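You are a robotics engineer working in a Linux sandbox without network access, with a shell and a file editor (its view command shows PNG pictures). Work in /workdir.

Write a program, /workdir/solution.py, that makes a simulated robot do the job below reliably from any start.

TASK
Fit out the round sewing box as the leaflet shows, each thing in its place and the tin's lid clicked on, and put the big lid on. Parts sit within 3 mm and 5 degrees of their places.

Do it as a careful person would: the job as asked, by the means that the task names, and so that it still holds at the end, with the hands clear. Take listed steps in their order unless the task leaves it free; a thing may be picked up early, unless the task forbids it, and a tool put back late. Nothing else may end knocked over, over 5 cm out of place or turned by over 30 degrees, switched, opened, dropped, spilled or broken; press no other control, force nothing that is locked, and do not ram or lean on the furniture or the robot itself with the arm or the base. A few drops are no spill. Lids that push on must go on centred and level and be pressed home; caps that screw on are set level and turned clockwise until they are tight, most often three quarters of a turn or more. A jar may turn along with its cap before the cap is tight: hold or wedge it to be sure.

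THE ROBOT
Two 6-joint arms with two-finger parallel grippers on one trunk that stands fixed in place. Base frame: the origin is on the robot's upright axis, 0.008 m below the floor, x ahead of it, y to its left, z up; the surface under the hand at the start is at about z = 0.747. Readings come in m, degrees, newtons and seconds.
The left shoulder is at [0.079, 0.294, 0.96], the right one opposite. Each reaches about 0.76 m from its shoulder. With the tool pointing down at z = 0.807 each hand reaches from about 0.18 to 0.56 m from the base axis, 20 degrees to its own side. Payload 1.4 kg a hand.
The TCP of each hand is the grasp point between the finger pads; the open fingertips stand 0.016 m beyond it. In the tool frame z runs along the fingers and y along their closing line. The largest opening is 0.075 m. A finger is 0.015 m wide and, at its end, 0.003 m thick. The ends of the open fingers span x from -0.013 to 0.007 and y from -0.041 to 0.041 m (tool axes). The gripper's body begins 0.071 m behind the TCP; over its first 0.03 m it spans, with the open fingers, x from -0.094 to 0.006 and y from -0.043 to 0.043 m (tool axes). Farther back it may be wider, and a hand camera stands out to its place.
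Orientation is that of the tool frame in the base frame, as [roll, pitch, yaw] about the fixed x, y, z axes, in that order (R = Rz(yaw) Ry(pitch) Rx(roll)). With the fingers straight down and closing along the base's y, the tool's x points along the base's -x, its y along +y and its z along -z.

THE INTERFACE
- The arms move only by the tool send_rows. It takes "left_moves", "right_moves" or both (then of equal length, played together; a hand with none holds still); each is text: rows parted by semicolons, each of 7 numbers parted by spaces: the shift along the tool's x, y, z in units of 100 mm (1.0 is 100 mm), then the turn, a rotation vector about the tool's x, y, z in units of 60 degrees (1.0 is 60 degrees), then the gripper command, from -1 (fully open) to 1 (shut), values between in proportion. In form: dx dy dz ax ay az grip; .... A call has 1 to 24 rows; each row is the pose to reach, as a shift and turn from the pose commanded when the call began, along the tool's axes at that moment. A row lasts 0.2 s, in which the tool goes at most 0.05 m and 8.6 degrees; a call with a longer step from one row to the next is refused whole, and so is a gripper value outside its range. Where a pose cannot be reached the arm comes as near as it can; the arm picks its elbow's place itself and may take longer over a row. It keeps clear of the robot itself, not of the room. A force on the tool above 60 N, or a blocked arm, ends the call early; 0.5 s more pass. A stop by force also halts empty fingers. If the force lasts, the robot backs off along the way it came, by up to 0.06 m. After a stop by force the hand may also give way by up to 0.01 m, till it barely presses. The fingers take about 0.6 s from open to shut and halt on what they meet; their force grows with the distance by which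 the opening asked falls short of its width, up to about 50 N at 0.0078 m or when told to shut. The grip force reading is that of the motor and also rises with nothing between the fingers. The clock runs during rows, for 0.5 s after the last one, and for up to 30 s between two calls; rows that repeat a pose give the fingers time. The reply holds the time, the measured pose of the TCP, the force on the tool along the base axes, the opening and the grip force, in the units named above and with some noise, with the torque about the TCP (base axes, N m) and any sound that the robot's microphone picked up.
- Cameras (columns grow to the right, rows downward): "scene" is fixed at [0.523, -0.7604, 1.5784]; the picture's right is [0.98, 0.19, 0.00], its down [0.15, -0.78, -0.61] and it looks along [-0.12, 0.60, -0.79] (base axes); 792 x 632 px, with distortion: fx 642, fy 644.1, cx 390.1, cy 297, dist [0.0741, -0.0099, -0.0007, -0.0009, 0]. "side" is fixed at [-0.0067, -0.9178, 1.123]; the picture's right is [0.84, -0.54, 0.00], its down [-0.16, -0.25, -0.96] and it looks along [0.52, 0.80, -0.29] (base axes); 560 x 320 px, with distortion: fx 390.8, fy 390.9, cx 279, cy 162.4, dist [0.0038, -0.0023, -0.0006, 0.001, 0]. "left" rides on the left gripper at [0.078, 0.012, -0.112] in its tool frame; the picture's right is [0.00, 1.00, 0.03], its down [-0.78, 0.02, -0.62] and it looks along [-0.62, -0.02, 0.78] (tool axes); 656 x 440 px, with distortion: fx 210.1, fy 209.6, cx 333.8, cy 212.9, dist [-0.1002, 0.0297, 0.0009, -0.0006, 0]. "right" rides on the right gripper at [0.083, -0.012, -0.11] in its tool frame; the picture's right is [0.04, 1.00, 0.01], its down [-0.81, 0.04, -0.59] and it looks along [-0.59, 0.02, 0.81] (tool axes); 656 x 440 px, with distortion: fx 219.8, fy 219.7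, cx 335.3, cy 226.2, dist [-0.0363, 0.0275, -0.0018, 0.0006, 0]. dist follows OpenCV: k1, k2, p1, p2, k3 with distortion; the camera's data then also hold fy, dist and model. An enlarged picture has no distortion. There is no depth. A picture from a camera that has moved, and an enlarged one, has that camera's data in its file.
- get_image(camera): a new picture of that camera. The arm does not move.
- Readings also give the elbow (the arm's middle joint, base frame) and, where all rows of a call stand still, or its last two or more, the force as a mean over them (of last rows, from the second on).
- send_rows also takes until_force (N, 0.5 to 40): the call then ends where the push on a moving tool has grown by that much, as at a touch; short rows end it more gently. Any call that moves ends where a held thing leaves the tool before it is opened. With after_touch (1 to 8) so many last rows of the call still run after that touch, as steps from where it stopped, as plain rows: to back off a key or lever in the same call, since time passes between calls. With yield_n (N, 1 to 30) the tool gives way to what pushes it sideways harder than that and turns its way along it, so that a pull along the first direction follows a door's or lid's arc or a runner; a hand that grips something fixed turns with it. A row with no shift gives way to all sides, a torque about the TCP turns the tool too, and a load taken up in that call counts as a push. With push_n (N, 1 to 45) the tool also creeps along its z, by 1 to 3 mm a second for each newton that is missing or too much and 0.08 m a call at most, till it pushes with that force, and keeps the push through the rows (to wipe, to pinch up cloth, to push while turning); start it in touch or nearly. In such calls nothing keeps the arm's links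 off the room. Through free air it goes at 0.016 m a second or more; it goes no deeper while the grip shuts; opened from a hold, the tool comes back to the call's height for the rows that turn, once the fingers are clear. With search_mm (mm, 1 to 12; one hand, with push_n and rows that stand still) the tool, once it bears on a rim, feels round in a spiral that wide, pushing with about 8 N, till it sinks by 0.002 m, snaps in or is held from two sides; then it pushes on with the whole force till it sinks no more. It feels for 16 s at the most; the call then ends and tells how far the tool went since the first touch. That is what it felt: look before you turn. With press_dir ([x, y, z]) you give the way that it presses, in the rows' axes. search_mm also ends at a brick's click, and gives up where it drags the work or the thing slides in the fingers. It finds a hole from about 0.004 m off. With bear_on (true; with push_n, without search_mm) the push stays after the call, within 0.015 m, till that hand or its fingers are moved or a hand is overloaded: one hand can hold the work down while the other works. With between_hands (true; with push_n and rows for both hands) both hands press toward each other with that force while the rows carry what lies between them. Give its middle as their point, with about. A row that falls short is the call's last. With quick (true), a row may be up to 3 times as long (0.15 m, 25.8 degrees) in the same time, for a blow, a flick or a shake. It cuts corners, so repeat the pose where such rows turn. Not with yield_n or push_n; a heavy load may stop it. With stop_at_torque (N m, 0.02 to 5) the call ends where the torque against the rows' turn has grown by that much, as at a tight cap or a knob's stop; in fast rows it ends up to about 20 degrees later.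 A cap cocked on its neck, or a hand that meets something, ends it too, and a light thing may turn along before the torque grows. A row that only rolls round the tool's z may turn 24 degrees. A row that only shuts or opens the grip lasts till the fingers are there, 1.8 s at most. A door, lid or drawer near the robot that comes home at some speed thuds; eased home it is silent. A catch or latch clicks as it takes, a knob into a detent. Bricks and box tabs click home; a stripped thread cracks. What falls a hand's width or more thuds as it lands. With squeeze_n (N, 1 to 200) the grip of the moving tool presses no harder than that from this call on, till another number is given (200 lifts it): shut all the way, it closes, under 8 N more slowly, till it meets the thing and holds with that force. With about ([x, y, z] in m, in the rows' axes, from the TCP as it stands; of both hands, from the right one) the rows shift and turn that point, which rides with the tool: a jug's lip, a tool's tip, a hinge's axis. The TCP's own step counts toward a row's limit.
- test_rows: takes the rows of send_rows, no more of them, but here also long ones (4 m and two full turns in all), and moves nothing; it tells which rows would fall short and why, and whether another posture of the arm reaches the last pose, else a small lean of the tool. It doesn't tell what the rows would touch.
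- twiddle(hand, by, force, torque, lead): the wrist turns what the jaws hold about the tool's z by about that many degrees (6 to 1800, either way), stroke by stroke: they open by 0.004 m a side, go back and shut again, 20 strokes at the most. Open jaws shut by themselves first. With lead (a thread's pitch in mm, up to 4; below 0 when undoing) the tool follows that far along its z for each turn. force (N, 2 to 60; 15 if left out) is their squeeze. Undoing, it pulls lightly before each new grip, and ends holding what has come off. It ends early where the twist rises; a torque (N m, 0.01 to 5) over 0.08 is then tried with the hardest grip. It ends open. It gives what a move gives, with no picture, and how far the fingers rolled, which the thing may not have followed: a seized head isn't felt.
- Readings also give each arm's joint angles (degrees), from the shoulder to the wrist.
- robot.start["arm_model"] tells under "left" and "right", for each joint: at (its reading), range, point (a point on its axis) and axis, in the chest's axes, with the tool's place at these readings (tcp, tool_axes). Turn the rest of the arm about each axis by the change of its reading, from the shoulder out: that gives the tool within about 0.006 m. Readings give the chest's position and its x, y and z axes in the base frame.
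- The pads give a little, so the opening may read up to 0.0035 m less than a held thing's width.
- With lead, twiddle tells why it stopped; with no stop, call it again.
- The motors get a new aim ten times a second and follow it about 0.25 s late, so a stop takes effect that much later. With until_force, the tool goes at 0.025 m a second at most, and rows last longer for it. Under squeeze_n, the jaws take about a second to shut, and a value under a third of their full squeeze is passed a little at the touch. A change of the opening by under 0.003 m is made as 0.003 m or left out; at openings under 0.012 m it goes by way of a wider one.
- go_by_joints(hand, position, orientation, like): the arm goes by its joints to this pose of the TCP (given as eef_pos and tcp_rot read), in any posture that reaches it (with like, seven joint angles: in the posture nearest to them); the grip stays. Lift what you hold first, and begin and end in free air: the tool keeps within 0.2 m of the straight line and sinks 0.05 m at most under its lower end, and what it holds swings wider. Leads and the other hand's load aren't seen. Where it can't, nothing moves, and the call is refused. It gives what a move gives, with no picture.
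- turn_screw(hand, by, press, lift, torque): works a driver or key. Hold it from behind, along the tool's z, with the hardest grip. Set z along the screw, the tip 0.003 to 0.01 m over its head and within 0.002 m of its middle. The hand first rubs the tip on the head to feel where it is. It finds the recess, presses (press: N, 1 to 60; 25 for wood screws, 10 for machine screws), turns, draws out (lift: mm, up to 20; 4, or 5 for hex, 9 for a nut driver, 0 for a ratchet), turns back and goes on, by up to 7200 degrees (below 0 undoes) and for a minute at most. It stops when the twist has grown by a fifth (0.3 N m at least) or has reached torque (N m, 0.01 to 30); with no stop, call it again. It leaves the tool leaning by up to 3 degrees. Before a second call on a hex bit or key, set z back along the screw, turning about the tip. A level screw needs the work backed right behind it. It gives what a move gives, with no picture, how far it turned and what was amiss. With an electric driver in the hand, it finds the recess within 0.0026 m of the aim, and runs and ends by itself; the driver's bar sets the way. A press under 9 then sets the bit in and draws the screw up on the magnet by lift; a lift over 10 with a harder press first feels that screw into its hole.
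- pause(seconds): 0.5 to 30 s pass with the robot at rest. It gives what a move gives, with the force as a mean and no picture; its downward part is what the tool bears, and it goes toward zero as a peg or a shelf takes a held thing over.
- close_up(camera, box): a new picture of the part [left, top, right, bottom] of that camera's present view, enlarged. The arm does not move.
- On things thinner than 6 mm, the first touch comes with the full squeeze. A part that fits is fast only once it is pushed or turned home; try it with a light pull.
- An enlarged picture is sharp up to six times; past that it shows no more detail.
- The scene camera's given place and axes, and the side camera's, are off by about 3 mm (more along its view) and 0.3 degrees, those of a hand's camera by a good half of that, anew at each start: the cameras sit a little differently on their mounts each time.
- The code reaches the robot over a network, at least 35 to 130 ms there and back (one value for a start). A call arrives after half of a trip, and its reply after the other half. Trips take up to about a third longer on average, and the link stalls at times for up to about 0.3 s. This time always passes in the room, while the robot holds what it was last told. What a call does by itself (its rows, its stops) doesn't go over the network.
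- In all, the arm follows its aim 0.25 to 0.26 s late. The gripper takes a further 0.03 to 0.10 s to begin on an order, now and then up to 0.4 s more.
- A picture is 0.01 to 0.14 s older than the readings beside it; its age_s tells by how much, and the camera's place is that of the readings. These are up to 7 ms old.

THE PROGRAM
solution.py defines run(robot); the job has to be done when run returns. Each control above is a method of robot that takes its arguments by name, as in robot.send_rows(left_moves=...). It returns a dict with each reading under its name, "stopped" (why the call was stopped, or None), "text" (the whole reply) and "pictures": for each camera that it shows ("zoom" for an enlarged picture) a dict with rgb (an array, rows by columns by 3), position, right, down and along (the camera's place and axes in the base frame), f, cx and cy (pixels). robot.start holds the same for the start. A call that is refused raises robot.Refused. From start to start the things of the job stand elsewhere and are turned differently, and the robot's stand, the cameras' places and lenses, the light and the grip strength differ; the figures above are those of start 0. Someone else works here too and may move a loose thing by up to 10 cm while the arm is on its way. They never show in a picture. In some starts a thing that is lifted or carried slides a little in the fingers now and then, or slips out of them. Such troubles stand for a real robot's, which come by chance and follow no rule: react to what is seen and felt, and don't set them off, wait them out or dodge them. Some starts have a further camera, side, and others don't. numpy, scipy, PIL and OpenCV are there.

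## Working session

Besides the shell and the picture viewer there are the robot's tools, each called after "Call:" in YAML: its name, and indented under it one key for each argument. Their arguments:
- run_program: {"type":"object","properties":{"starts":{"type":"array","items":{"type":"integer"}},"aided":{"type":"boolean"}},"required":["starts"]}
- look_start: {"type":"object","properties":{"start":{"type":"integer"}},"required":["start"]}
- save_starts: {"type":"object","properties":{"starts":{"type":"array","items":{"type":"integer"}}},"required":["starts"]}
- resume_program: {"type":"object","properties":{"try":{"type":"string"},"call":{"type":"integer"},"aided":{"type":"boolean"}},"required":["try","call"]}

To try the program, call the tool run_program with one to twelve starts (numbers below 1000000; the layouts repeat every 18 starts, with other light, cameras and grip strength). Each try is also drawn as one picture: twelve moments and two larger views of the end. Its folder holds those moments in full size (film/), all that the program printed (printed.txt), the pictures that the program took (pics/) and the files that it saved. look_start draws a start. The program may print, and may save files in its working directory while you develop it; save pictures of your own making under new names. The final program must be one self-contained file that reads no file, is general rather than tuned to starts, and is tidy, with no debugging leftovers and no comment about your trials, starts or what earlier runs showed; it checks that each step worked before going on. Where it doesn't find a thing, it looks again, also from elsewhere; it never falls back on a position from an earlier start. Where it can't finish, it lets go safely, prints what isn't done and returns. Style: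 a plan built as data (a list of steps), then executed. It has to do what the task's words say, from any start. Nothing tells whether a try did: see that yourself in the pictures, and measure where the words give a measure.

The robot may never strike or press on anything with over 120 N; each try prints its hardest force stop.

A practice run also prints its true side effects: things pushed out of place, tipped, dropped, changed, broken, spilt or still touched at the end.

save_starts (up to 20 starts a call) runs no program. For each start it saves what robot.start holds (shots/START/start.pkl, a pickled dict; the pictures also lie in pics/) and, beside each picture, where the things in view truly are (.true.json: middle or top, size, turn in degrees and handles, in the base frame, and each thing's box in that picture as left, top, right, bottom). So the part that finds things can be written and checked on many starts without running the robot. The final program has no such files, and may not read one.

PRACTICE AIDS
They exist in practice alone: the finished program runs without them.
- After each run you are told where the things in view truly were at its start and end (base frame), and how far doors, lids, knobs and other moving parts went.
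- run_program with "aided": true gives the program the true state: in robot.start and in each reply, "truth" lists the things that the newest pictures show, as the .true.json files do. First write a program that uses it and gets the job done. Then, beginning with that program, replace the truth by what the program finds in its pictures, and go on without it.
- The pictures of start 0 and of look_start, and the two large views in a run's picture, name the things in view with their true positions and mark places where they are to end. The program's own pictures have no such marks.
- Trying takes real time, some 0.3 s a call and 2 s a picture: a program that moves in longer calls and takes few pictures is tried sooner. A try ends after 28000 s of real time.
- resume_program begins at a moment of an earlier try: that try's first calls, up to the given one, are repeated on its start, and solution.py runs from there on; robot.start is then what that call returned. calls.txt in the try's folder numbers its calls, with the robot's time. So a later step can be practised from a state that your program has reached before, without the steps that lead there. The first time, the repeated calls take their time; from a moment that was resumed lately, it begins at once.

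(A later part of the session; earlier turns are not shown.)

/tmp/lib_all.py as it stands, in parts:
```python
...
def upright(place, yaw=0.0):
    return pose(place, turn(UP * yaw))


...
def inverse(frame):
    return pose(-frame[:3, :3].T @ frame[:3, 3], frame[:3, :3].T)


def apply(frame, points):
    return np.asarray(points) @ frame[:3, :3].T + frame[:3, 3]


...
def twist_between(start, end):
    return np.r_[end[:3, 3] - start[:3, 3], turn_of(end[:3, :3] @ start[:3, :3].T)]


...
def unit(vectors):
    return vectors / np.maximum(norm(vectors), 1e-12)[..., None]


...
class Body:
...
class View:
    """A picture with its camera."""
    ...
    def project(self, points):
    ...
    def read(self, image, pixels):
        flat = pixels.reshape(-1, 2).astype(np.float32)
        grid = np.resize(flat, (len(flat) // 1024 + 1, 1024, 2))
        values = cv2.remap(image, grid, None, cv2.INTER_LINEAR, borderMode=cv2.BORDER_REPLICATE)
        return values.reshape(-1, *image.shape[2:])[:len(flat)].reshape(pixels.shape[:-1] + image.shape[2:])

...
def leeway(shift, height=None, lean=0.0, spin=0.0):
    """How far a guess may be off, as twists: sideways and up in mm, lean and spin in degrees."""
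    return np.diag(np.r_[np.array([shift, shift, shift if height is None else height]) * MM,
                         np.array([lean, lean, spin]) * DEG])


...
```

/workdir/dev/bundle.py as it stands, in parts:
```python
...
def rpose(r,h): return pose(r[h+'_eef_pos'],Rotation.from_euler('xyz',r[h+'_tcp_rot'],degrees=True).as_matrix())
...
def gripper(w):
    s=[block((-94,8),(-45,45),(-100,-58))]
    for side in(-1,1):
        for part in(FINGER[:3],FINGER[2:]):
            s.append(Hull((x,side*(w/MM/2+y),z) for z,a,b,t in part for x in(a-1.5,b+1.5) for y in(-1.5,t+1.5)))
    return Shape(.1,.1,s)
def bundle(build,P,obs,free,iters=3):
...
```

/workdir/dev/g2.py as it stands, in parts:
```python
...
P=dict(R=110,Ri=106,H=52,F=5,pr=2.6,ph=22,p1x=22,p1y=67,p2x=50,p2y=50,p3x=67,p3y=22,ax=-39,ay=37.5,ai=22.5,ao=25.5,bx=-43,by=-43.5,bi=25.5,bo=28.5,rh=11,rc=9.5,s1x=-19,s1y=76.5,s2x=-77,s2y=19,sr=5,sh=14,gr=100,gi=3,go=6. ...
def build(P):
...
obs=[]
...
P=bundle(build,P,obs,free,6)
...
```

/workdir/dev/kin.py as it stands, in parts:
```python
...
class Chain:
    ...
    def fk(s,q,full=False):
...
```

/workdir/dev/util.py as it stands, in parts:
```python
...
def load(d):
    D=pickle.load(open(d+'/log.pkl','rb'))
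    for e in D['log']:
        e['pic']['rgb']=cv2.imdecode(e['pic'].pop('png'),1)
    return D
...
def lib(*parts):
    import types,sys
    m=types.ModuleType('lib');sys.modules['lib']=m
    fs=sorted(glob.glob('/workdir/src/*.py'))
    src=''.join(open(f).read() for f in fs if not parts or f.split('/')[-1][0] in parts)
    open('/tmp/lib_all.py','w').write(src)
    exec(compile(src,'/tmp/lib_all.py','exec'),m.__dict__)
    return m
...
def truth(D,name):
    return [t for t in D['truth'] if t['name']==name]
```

View /workdir/v/a.png

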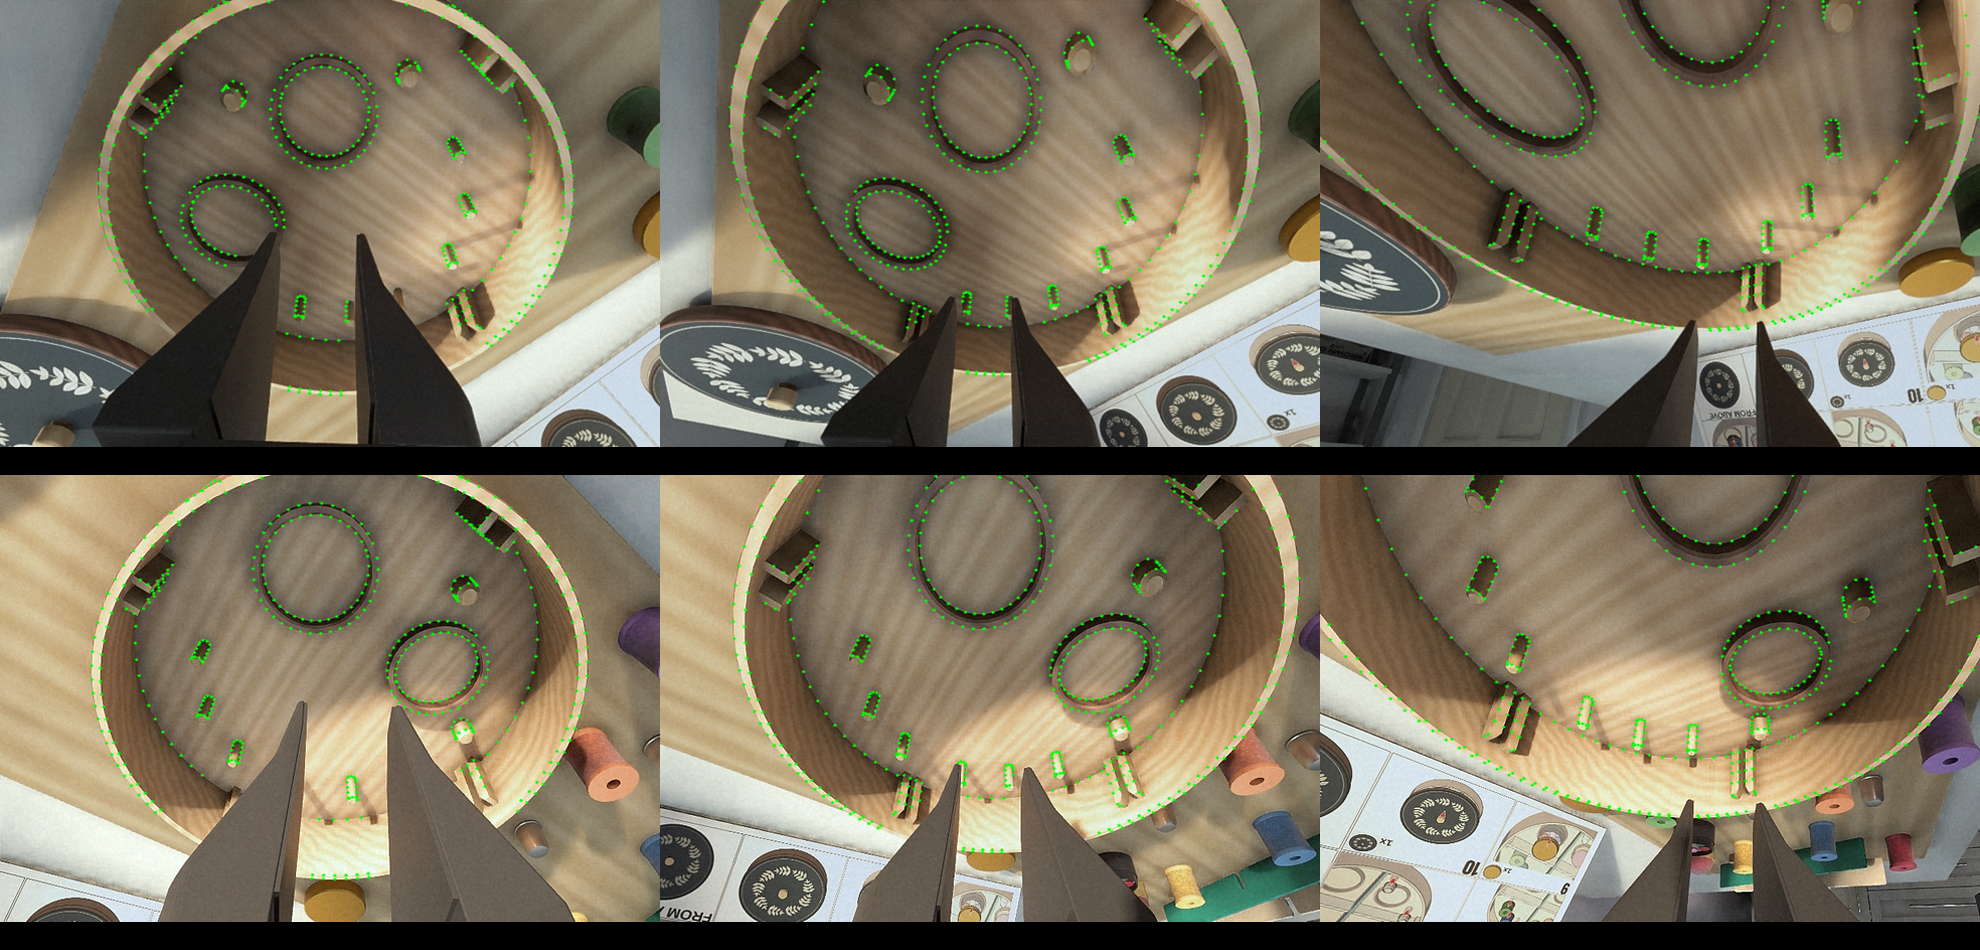

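```bash
cd /workdir/dev; python3 - <<'EOF'
s=open('g2.py').read().split('obs=[]')[0]
s+='''
P.update(Ri=106.4,H=52,F=5.9,pr=2.76,ph=25,p1x=22.06,p1y=67.9,p2x=50.5,p2y=50.5,p3x=67.9,p3y=22.06,ax=-38.36,ay=38.36,ai=21.9,ao=25.65,bx=-42.65,by=-42.65,bi=24.9,bo=28.65,rh=12.7,rc=11.7,s1x=-19.2,s1y=77.05,s2x=-77.05,s2y=19.2,sr=5.2,sh=17,gr=98.5,gi=2.3,go=7.45,gh=41.9)
free=[k for k in P if k not in('R','H')]
import sys
sys.path.insert(0,'.');import kin
out={}
for d in RUNS[int(sys.argv[1])::2]:
    D=load(d);t=truth(D,'round sewing box')[0];obs=[]
    T=upright([*t['centre'][:2],t['foot_top_z'][0]],(t['yaw']+90)*DEG)
    for e in D['log']:
        if e['tag']!='overz':continue
        h=e['cam'];G=rpose(e['read'],h);v=View(e['pic']);oth=[Body(gripper(e['read'][h+'_gripper_width']),G)];tw=leeway(7,7,3,3)
        f=fit([v],Body(build(P),T),oth,tw,G[:3,3]);v.maps=None
        obs.append(dict(view=v,T=f.frame,others=oth,tw=tw,pivot=G[:3,3],h=h,G=G,q=np.radians(e['read'][h+'_joint angles'])[kin.USED]))
    print(d[-7:],len(obs),min(o.get('score',1) for o in obs));bundle(build,P,obs,free,5)
    for h in('left','right'):
        ch=kin.Chain(D['start'],h);A=[];b=[]
        for o in obs:
            if o['h']!=h or o['score']<.6:continue
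            G=o['G'];_,J,Pj,Ax=ch.fk(o['q'],True)
            # gravity torque
            mass=[(1.0,(Pj[1]+Pj[2])/2,1),(1.0,(Pj[2]+Pj[3])/2,2),(.45,Pj[4],3),(.4,Pj[5],4),(.6,apply(G,[-.044,0,-.09]),5)]
            tau=np.array([sum(mm*9.8*np.cross(c-Pj[j],-UP)@Ax[j] for mm,c,k in mass if k>=j) for j in range(6)])
            W=np.eye(6);W[:3,3:]=np.cross(np.eye(3),G[:3,3]-T[:3,3]).T
            A.append(np.c_[J*3*DEG,J*tau*np.array([.1,.1,.1,.7,.7,.7])*DEG,W*[3*MM,3*MM,3*MM,.2*DEG,.2*DEG,.5*DEG],np.vstack([G[:3,:3]*2*MM,np.zeros((3,3))]),np.vstack([np.zeros((3,3)),G[:3,:3]*.2*DEG])]/np.array([MM,MM,MM,.25*DEG,.25*DEG,.25*DEG])[:,None])
            b.append(twist_between(G,T@inverse(o['T'])@G)/np.array([MM,MM,MM,.25*DEG,.25*DEG,.25*DEG]))
        if len(A)<6: continue
        A=np.vstack(A)*2;b=np.concatenate(b)*2;x=np.linalg.solve(A.T@A+np.eye(A.shape[1]),A.T@b)
        print('  ',h,len(b)//6,'rms',((b-A@x).reshape(-1,6).std(0)/2*[1,1,1,.25,.25,.25]).round(2),' '.join('%.1f'%v for v in x))
'''
open('g3.py','w').write(s)
EOF
export OMP_NUM_THREADS=1; python3 g3.py 0 > /tmp/o0 & python3 g3.py 1 > /tmp/o1; wait; cat /tmp/o0 /tmp/o1 | sed -E 's/p2x.*p3y=[0-9.]* //; s/s2x.*s2y=[0-9.]* //'
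```

```text
_start0 24 1
score [0.77 0.85 0.87] Ri=106.42 F=5.77 pr=2.75 ph=24.83 p1x=22.10 p1y=67.91 ax=-38.36 ay=38.38 ai=21.90 ao=25.70 bx=-42.61 by=-42.75 bi=24.91 bo=28.70 rh=12.53 rc=11.65 s1x=-19.22 s1y=77.12 sr=5.18 sh=16.80 gr=98.52 gi=2.31 go=7.50 gh=41.95 last step 0.07
   left 12 rms [0.34 0.51 0.51 0.06 0.06 0.14] 0.1 -0.1 0.1 -0.7 0.2 0.2 0.0 0.5 -0.3 0.4 2.1 0.0 -1.6 1.0 0.4 2.5 -3.5 0.7 0.8 0.1 0.1 -0.1 0.2 -0.0
   right 12 rms [0.44 0.36 0.26 0.05 0.06 0.12] -0.1 -0.0 0.1 0.0 -0.1 -0.6 0.0 0.2 -0.6 0.4 1.7 0.0 0.6 -0.1 -0.2 -1.5 -1.1 0.4 -0.4 -0.3 1.1 -0.7 -0.0 -0.0
_start1 13 1
score [0.9  0.92 0.95] Ri=106.47 F=5.71 pr=2.79 ph=24.89 p1x=22.21 p1y=67.95 ax=-38.33 ay=38.42 ai=21.93 ao=25.71 bx=-42.58 by=-42.74 bi=24.95 bo=28.73 rh=12.48 rc=11.56 s1x=-19.14 s1y=77.21 sr=5.22 sh=16.71 gr=98.52 gi=2.32 go=7.49 gh=41.96 last step 0.03
   right 12 rms [0.4  0.52 0.37 0.05 0.05 0.12] -0.3 -0.0 -0.1 0.4 -0.5 0.8 0.0 0.4 -0.9 0.4 1.5 0.0 0.5 -0.6 -0.5 -0.7 -0.6 0.8 -0.3 -0.3 0.6 -0.3 0.3 0.1
start15 15 1
score [0.91 0.93 0.94] Ri=106.46 F=5.71 pr=2.78 ph=24.99 p1x=22.13 p1y=67.93 ax=-38.37 ay=38.39 ai=21.92 ao=25.67 bx=-42.60 by=-42.72 bi=24.94 bo=28.69 rh=12.58 rc=11.66 s1x=-19.18 s1y=77.14 sr=5.21 sh=16.87 gr=98.49 gi=2.37 go=7.48 gh=41.94 last step 0.03
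   right 12 rms [0.39 0.56 0.38 0.06 0.07 0.15] -0.1 -0.1 -0.0 0.2 -0.3 -1.1 0.0 0.4 -0.5 0.4 2.2 0.0 0.6 -0.1 -0.2 -1.6 -0.8 0.4 1.6 -0.6 -0.1 0.1 -0.4 -0.0
_start2 19 1
score [0.88 0.92 0.93] Ri=106.43 F=5.80 pr=2.77 ph=24.97 p1x=22.18 p1y=67.93 ax=-38.32 ay=38.42 ai=21.92 ao=25.71 bx=-42.57 by=-42.75 bi=24.94 bo=28.72 rh=12.46 rc=11.58 s1x=-19.13 s1y=77.14 sr=5.20 sh=16.77 gr=98.52 gi=2.28 go=7.52 gh=41.99 last step 0.02
   left 7 rms [0.8  0.67 0.46 0.08 0.06 0.13] -0.2 0.2 -0.2 0.4 -0.1 1.8 0.0 0.2 -0.3 0.6 1.3 -0.0 0.3 0.3 -0.1 1.2 -0.9 -0.5 -0.5 0.5 -0.1 -1.7 -0.6 -0.2
   right 12 rms [0.42 0.5  0.38 0.06 0.08 0.11] -0.2 0.0 0.1 0.3 -0.0 0.3 0.0 0.3 -1.0 0.5 1.9 0.0 1.3 -0.2 -0.2 -2.3 -1.5 1.1 0.2 0.1 1.0 -1.0 0.2 0.0
_start6 18 1
score [0.79 0.85 0.9 ] Ri=106.32 F=5.97 pr=2.72 ph=24.91 p1x=22.08 p1y=67.88 ax=-38.33 ay=38.36 ai=21.86 ao=25.71 bx=-42.59 by=-42.73 bi=24.89 bo=28.74 rh=12.42 rc=11.56 s1x=-19.29 s1y=77.05 sr=5.22 sh=16.84 gr=98.49 gi=2.22 go=7.54 gh=41.92 last step 0.03
   left 7 rms [1.05 0.91 0.39 0.08 0.08 0.11] -0.4 0.6 -0.3 1.5 -0.2 -0.4 0.0 -0.4 -1.0 0.2 1.9 -0.0 2.3 -0.6 0.2 0.4 0.7 -1.3 -0.6 -0.7 -0.7 1.5 -0.2 0.1
   right 11 rms [2.58 1.73 1.37 0.14 0.21 0.21] -0.1 -2.1 1.8 -1.6 -0.3 1.2 0.0 3.4 -2.3 0.5 2.6 0.0 -1.5 -0.3 0.1 -2.2 -1.9 -0.8 -0.5 -0.4 2.0 -0.8 0.5 0.1
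_start4 16 1
score [0.91 0.93 0.94] Ri=106.40 F=5.88 pr=2.73 ph=24.98 p1x=22.10 p1y=67.89 ax=-38.37 ay=38.35 ai=21.92 ao=25.66 bx=-42.59 by=-42.73 bi=24.92 bo=28.66 rh=12.57 rc=11.66 s1x=-19.20 s1y=77.10 sr=5.19 sh=16.81 gr=98.49 gi=2.28 go=7.54 gh=41.97 last step 0.02
   right 12 rms [0.45 0.57 0.38 0.05 0.07 0.14] -0.1 0.0 0.0 0.4 0.2 0.8 0.0 0.2 -1.0 0.4 1.9 -0.0 1.1 0.3 -0.6 -1.5 -0.9 0.2 0.6 -0.8 0.9 0.2 -1.1 0.1
start13 6 1
score [0.9  0.93 0.94] Ri=106.37 F=5.78 pr=2.74 ph=24.82 p1x=22.10 p1y=67.90 ax=-38.34 ay=38.37 ai=21.92 ao=25.63 bx=-42.55 by=-42.73 bi=24.93 bo=28.65 rh=12.55 rc=11.59 s1x=-19.19 s1y=77.08 sr=5.19 sh=16.70 gr=98.50 gi=2.25 go=7.54 gh=41.90 last step 0.01
start17 18 1
score [0.92 0.93 0.95] Ri=106.44 F=5.73 pr=2.78 ph=24.94 p1x=22.10 p1y=67.92 ax=-38.39 ay=38.36 ai=21.94 ao=25.66 bx=-42.61 by=-42.75 bi=24.90 bo=28.67 rh=12.60 rc=11.66 s1x=-19.22 s1y=77.10 sr=5.20 sh=16.82 gr=98.51 gi=2.34 go=7.48 gh=41.95 last step 0.03
   left 11 rms [3.71 3.19 1.1  0.1  0.39 0.2 ] -0.3 1.5 -1.5 1.7 -0.2 -0.4 0.0 -0.0 -1.6 0.7 0.9 -0.0 0.4 1.0 0.4 1.4 -1.0 -1.8 0.0 0.6 -1.9 0.6 -0.8 -0.0
   right 7 rms [0.4  0.56 0.23 0.04 0.03 0.15] 0.2 0.0 0.1 -0.3 0.4 -1.1 0.0 0.2 -0.6 0.4 1.7 0.0 0.1 0.1 -0.2 -1.3 -1.1 -0.0 0.3 0.3 -0.3 0.3 1.1 -0.1
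_start3 12 1
score [0.86 0.9  0.91] Ri=106.45 F=5.62 pr=2.78 ph=24.82 p1x=22.21 p1y=67.93 ax=-38.29 ay=38.49 ai=21.91 ao=25.73 bx=-42.55 by=-42.71 bi=24.96 bo=28.74 rh=12.34 rc=11.46 s1x=-19.14 s1y=77.21 sr=5.22 sh=16.74 gr=98.52 gi=2.33 go=7.50 gh=41.94 last step 0.05
   right 12 rms [0.53 0.49 0.41 0.04 0.11 0.12] -0.1 0.3 -0.2 1.2 0.2 -0.3 0.0 -0.1 -0.2 0.6 2.0 -0.0 4.2 0.7 -0.2 -0.2 0.8 0.7 -0.0 0.1 0.1 0.2 -0.7 -0.0
_start8 12 1
score [0.91 0.93 0.95] Ri=106.43 F=5.80 pr=2.75 ph=24.92 p1x=22.15 p1y=67.93 ax=-38.32 ay=38.43 ai=21.94 ao=25.70 bx=-42.57 by=-42.76 bi=24.94 bo=28.72 rh=12.46 rc=11.59 s1x=-19.15 s1y=77.16 sr=5.22 sh=16.78 gr=98.52 gi=2.30 go=7.53 gh=42.02 last step 0.02
   right 12 rms [0.28 0.5  0.36 0.03 0.08 0.11] 0.1 -0.2 0.3 -0.9 0.0 -1.0 0.0 0.6 -1.0 0.3 1.7 -0.0 -2.5 -0.1 0.8 -0.2 -0.3 -0.5 -2.2 0.1 1.0 0.3 0.4 -0.1
```

```bash
cd /workdir/dev; python3 - <<'EOF'
s=open('g3.py').read().split("    print(d[-7:],len(obs)")[0]
s=s.replace("obs.append(dict(view=v,","obs.append(dict(score=f.score,cmd=e['cmd'][h],").replace("others=oth,tw=tw,pivot=G[:3,3],h=h","h=h")
s+='''    out[d]=(T,obs,{k:D['start'][k] for k in('arm_model','chest axes','chest position')})
pickle.dump(out,open('/tmp/cal%s.pkl'%sys.argv[1],'wb'))
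'''
open('g4.py','w').write(s)
EOF
export OMP_NUM_THREADS=1; python3 g4.py 0 & python3 g4.py 1 ; wait; cat > g5.py <<'EOF'
from bundle import *
import kin
out={**pickle.load(open('/tmp/cal0.pkl','rb')),**pickle.load(open('/tmp/cal1.pkl','rb'))}
U=np.array([MM,MM,MM,DEG,DEG,DEG])
for d,h in(('17','left'),('t6','right')):
    T,obs,S=[v for k,v in out.items() if k.endswith(d)][0]
    for o in obs:
        if o['h']==h: print(d,np.degrees(o['q']).round(),(twist_between(o['G'],T@inverse(o['T'])@o['G'])/U).round(1),round(o['score'],2),(twist_between(o['cmd'],o['G'])/U).round(1)[:3])
EOF
python3 g5.py
```

```text
17 [34. 46. 47. 84. 90.  0.] [ 3.1  9.9 -3.6  1.7  2.9 -1. ] 0.94 [ 8.5 -7.4 -2.1]
17 [34. 35. 67. 53. 90.  0.] [ 2.2 11.3 -9.4  2.6  3.3 -1.4] 0.94 [-2.1  1.  -1.3]
17 [30. 72. 20. 80. 96. 35.] [-15.6   8.8 -10.3   1.8   4.5  -1.6] 0.91 [ 1.  -1.1 -0.3]
17 [ 38.  71.  22.  79.  84. -35.] [-11.6   9.3 -11.3   2.4   4.1  -1.5] 0.92 [ 0.3  1.3 -1. ]
17 [34. 55. 60. 36. 90. -0.] [  2.2  12.2 -12.6   2.6   3.3  -1.6] 0.93 [-2.1  0.9 -2.6]
17 [34. 58. 49. 57. 90. -0.] [ 2.  13.2 -7.6  2.3  3.4 -1.4] 0.94 [ 1.  -1.5  0.2]
17 [29. 54. 57. 70. 90. 65.] [-0.4 12.3 -4.7  1.8  3.3 -1.1] 0.92 [-0.1  0.6 -2.4]
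17 [ 39.  54.  56.  70.  90. -65.] [ 3.5 12.8 -6.2  2.3  3.5 -0.8] 0.93 [-0.   1.9 -1.6]
17 [34. 36. 93. 13. 90. -0.] [  2.8  11.8 -13.6   2.8   3.2  -1.6] 0.93 [-1.9  0.6 -2.4]
17 [ 32.  42.  80.  29. 104.  24.] [  1.8  12.2 -10.7   2.6   3.6  -1.6] 0.92 [ 0.2 -1.3  0.7]
17 [ 36.  42.  80.  29.  76. -24.] [  3.9  12.9 -11.6   2.7   3.   -1.2] 0.95 [-0.2  1.1 -1.1]
t6 [34. 45. 47. 88. 90.  1.] [-3.8  8.3 -2.4  2.2 -2.8 -4.2] 0.87 [-0.6  1.1  2.2]
t6 [34. 34. 66. 55. 90.  0.] [-4.1  7.8  4.3  3.4 -1.6 -3.5] 0.84 [-0.2 -0.3 -1.5]
t6 [ 39.  67.  28.  77.  84. -35.] [ 5.5  5.  -5.   2.2 -1.3 -4.6] 0.8 [ 0.6 -0.5 -0.2]
t6 [30. 67. 29. 76. 96. 35.] [ 8.9  4.  -5.3  2.7 -2.3 -4.4] 0.79 [-0.6 -1.2 -1.7]
t6 [34. 53. 61. 36. 90.  0.] [-2.8  4.9  4.3  3.6 -1.4 -3.5] 0.78 [-0.7 -1.1 -3.1]
t6 [34. 56. 52. 57. 90.  0.] [-2.4  6.2  1.   2.9 -2.  -4. ] 0.81 [ 1.2 -0.2  1.2]
t6 [ 39.  51.  59.  70.  90. -65.] [-5.8  5.2 -2.3  2.  -2.5 -4.4] 0.85 [-0.6 -0.8 -1.5]
t6 [29. 52. 58. 70. 90. 64.] [-1.   4.5 -1.8  1.9 -3.  -4. ] 0.85 [-0.  -0.9 -1.9]
t6 [34. 34. 95. 14. 90.  0.] [-3.7  4.8  7.3  4.  -1.2 -3.1] 0.82 [-0.9 -1.8 -2.2]
t6 [ 36.  40.  82.  29.  76. -24.] [-4.   5.1  5.7  2.8 -0.6 -3.4] 0.81 [ 1.2 -0.6  1.2]
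t6 [ 32.  40.  82.  30. 104.  24.] [-2.7  7.   6.   4.3 -2.4 -3. ] 0.83 [-0.6 -0.2  0.5]
```

```bash
cd /workdir
cat dev/kin.py > solution.py; cat >> solution.py <<'EOF'
import pickle,cv2
def run(robot):
    S=robot.start;log=[]
    p=S['pictures']['side']
    for t in S['truth']:
        d=(np.array(t['centre'])-p['position'])@np.array([p['right'],p['down'],p['along']]).T
        u=d[:2]/d[2]*p['f']+[p['cx'],p['cy']];s=26
        try:r=robot.close_up(camera='side',box=[int(v) for v in(u[0]-2*s,u[1]-s,u[0]+2*s,u[1]+s)])
        except robot.Refused: continue
        q=dict(r['pictures']['zoom']);q['png']=cv2.imencode('.png',q.pop('rgb'))[1]
        log.append(dict(tag=t['name'],pic=q,t=t))
    pickle.dump(dict(log=log),open('log.pkl','wb'))
EOF
```

```text
(no output)
```

Call:
run_program:
  starts: [2,3]
  aided: true

```text
start 2: the program ran to its end; ended at 1 s after 16 calls; force stops 0; side effects: none; picture: runs/006_start2/film.png
truly, at the start (base frame, m): cream divider middle [0.443, 0.279, 0.767], turned -162.0 degrees; teal divider middle [0.452, 0.328, 0.767], turned -174.0 degrees; red cotton reel middle [0.482, 0.222, 0.767], turned -124.0 degrees; orange cotton reel middle [0.492, 0.113, 0.767], turned -86.0 degrees; yellow cotton reel middle [0.362, 0.052, 0.767], turned 148.0 degrees; purple cotton reel middle [0.365, 0.207, 0.767], turned 1.0 degrees; blue cotton reel middle [0.403, 0.188, 0.767], turned -90.0 degrees; green cotton reel middle [0.343, 0.118, 0.767], turned 21.0 degrees; thimble middle [0.442, 0.09, 0.76], turned -171.0 degrees; thimble middle [0.598, -0.073, 0.76], turned -84.0 degrees; pincushion middle [0.569, 0.249, 0.767], turned 7.0 degrees; button tin middle [0.58, 0.127, 0.763], turned 177.0 degrees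; sewing box lid middle [0.544, -0.341, 0.769], turned -84.0 degrees; button tin lid middle [0.612, 0.046, 0.755], turned 168.0 degrees; round sewing box middle [0.466, -0.063, 0.775], turned -84.0 degrees; sewing project board middle [0.49, -0.06, 0.749], turned -84.0 degrees
truly, at the end (base frame, m): cream divider middle [0.443, 0.279, 0.767], turned -162.0 degrees; teal divider middle [0.452, 0.328, 0.767], turned -174.0 degrees; red cotton reel middle [0.482, 0.222, 0.767], turned -124.0 degrees; orange cotton reel middle [0.492, 0.113, 0.767], turned -86.0 degrees; yellow cotton reel middle [0.362, 0.052, 0.767], turned 148.0 degrees; purple cotton reel middle [0.365, 0.207, 0.767], turned 1.0 degrees; blue cotton reel middle [0.403, 0.188, 0.767], turned -90.0 degrees; green cotton reel middle [0.343, 0.118, 0.767], turned 21.0 degrees; thimble middle [0.442, 0.09, 0.76], turned -171.0 degrees; thimble middle [0.598, -0.073, 0.76], turned -84.0 degrees; pincushion middle [0.569, 0.249, 0.767], turned 7.0 degrees; button tin middle [0.58, 0.127, 0.763], turned 177.0 degrees; sewing box lid middle [0.544, -0.341, 0.769], turned -84.0 degrees; button tin lid middle [0.612, 0.046, 0.755], turned 168.0 degrees; round sewing box middle [0.466, -0.063, 0.775], turned -84.0 degrees; sewing project board middle [0.49, -0.06, 0.749], turned -84.0 degrees

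start 3: the program ran to its end; ended at 1 s after 16 calls; force stops 0; side effects: none; picture: runs/006_start3/film.png
truly, at the start (base frame, m): cream divider middle [0.565, 0.197, 0.773], turned 174.0 degrees; teal divider middle [0.561, 0.171, 0.773], turned 174.0 degrees; red cotton reel middle [0.493, 0.075, 0.773], turned -131.0 degrees; orange cotton reel middle [0.55, 0.118, 0.773], turned -93.0 degrees; yellow cotton reel middle [0.453, -0.024, 0.773], turned -94.0 degrees; purple cotton reel middle [0.494, 0.129, 0.773], turned 159.0 degrees; blue cotton reel middle [0.416, 0.118, 0.773], turned 95.0 degrees; green cotton reel middle [0.553, 0.022, 0.773], turned -83.0 degrees; thimble middle [0.413, 0.04, 0.766], turned 150.0 degrees; thimble middle [0.505, -0.03, 0.766], turned -48.0 degrees; pincushion middle [0.605, 0.111, 0.773], turned -42.0 degrees; button tin middle [0.661, 0.054, 0.769], turned -178.0 degrees; sewing box lid middle [0.412, -0.446, 0.775], turned 82.0 degrees; button tin lid middle [0.655, -0.052, 0.76], turned -20.0 degrees; round sewing box middle [0.5, -0.169, 0.781], turned -96.0 degrees; sewing project board middle [0.525, -0.172, 0.755], turned -96.0 degrees
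truly, at the end (base frame, m): cream divider middle [0.565, 0.197, 0.773], turned 174.0 degrees; teal divider middle [0.561, 0.171, 0.773], turned 174.0 degrees; red cotton reel middle [0.493, 0.075, 0.773], turned -131.0 degrees; orange cotton reel middle [0.55, 0.118, 0.773], turned -93.0 degrees; yellow cotton reel middle [0.453, -0.024, 0.773], turned -94.0 degrees; purple cotton reel middle [0.494, 0.129, 0.773], turned 159.0 degrees; blue cotton reel middle [0.416, 0.118, 0.773], turned 95.0 degrees; green cotton reel middle [0.553, 0.022, 0.773], turned -83.0 degrees; thimble middle [0.413, 0.04, 0.766], turned 150.0 degrees; thimble middle [0.505, -0.03, 0.766], turned -48.0 degrees; pincushion middle [0.605, 0.111, 0.773], turned -42.0 degrees; button tin middle [0.661, 0.054, 0.769], turned -178.0 degrees; sewing box lid middle [0.412, -0.446, 0.775], turned 82.0 degrees; button tin lid middle [0.655, -0.052, 0.76], turned -20.0 degrees; round sewing box middle [0.5, -0.169, 0.781], turned -96.0 degrees; sewing project board middle [0.525, -0.172, 0.755], turned -96.0 degrees
```

```bash
cd /workdir/dev; cat > g6.py <<'EOF'
from bundle import *
def rect(e,W,s):
    v=View(e['pic']);c=np.array(e['t']['centre']);a=unit(c-v.eye);r=unit(np.cross(a,UP))
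    z,x=np.mgrid[36:-36:-1/s,-W:W:1/s]*MM
    im=v.read(v.rgb,v.project(c+x[...,None]*r+z[...,None]*UP)).copy()
    im=(255*(im/255.)**.7).astype(np.uint8)
    im[::5*s,::4]=(0,255,255);im[::4,::5*s]=(0,255,255);print(e['tag'],np.degrees(np.arcsin(a[2])).round())
    return im
L=load('../runs/006_start3')['log']
g=lambda n,k=0:[e for e in L if e['tag']==n][k]
a=np.hstack([rect(g(n,k),W,7) for n,W,k in(('blue cotton reel',22,0),('thimble',20,0),('pincushion',30,0),('button tin',34,0),('button tin lid',34,0))])
L=load('../runs/006_start2')['log']
b=rect(g('sewing box lid'),140,7)
cv2.imwrite('../v/a.png',np.vstack([a,b])[:,:,::-1])
EOF
python3 g6.py
```

```text
blue cotton reel -23.0
thimble -21.0
pincushion -22.0
button tin -21.0
button tin lid -19.0
sewing box lid -33.0
```

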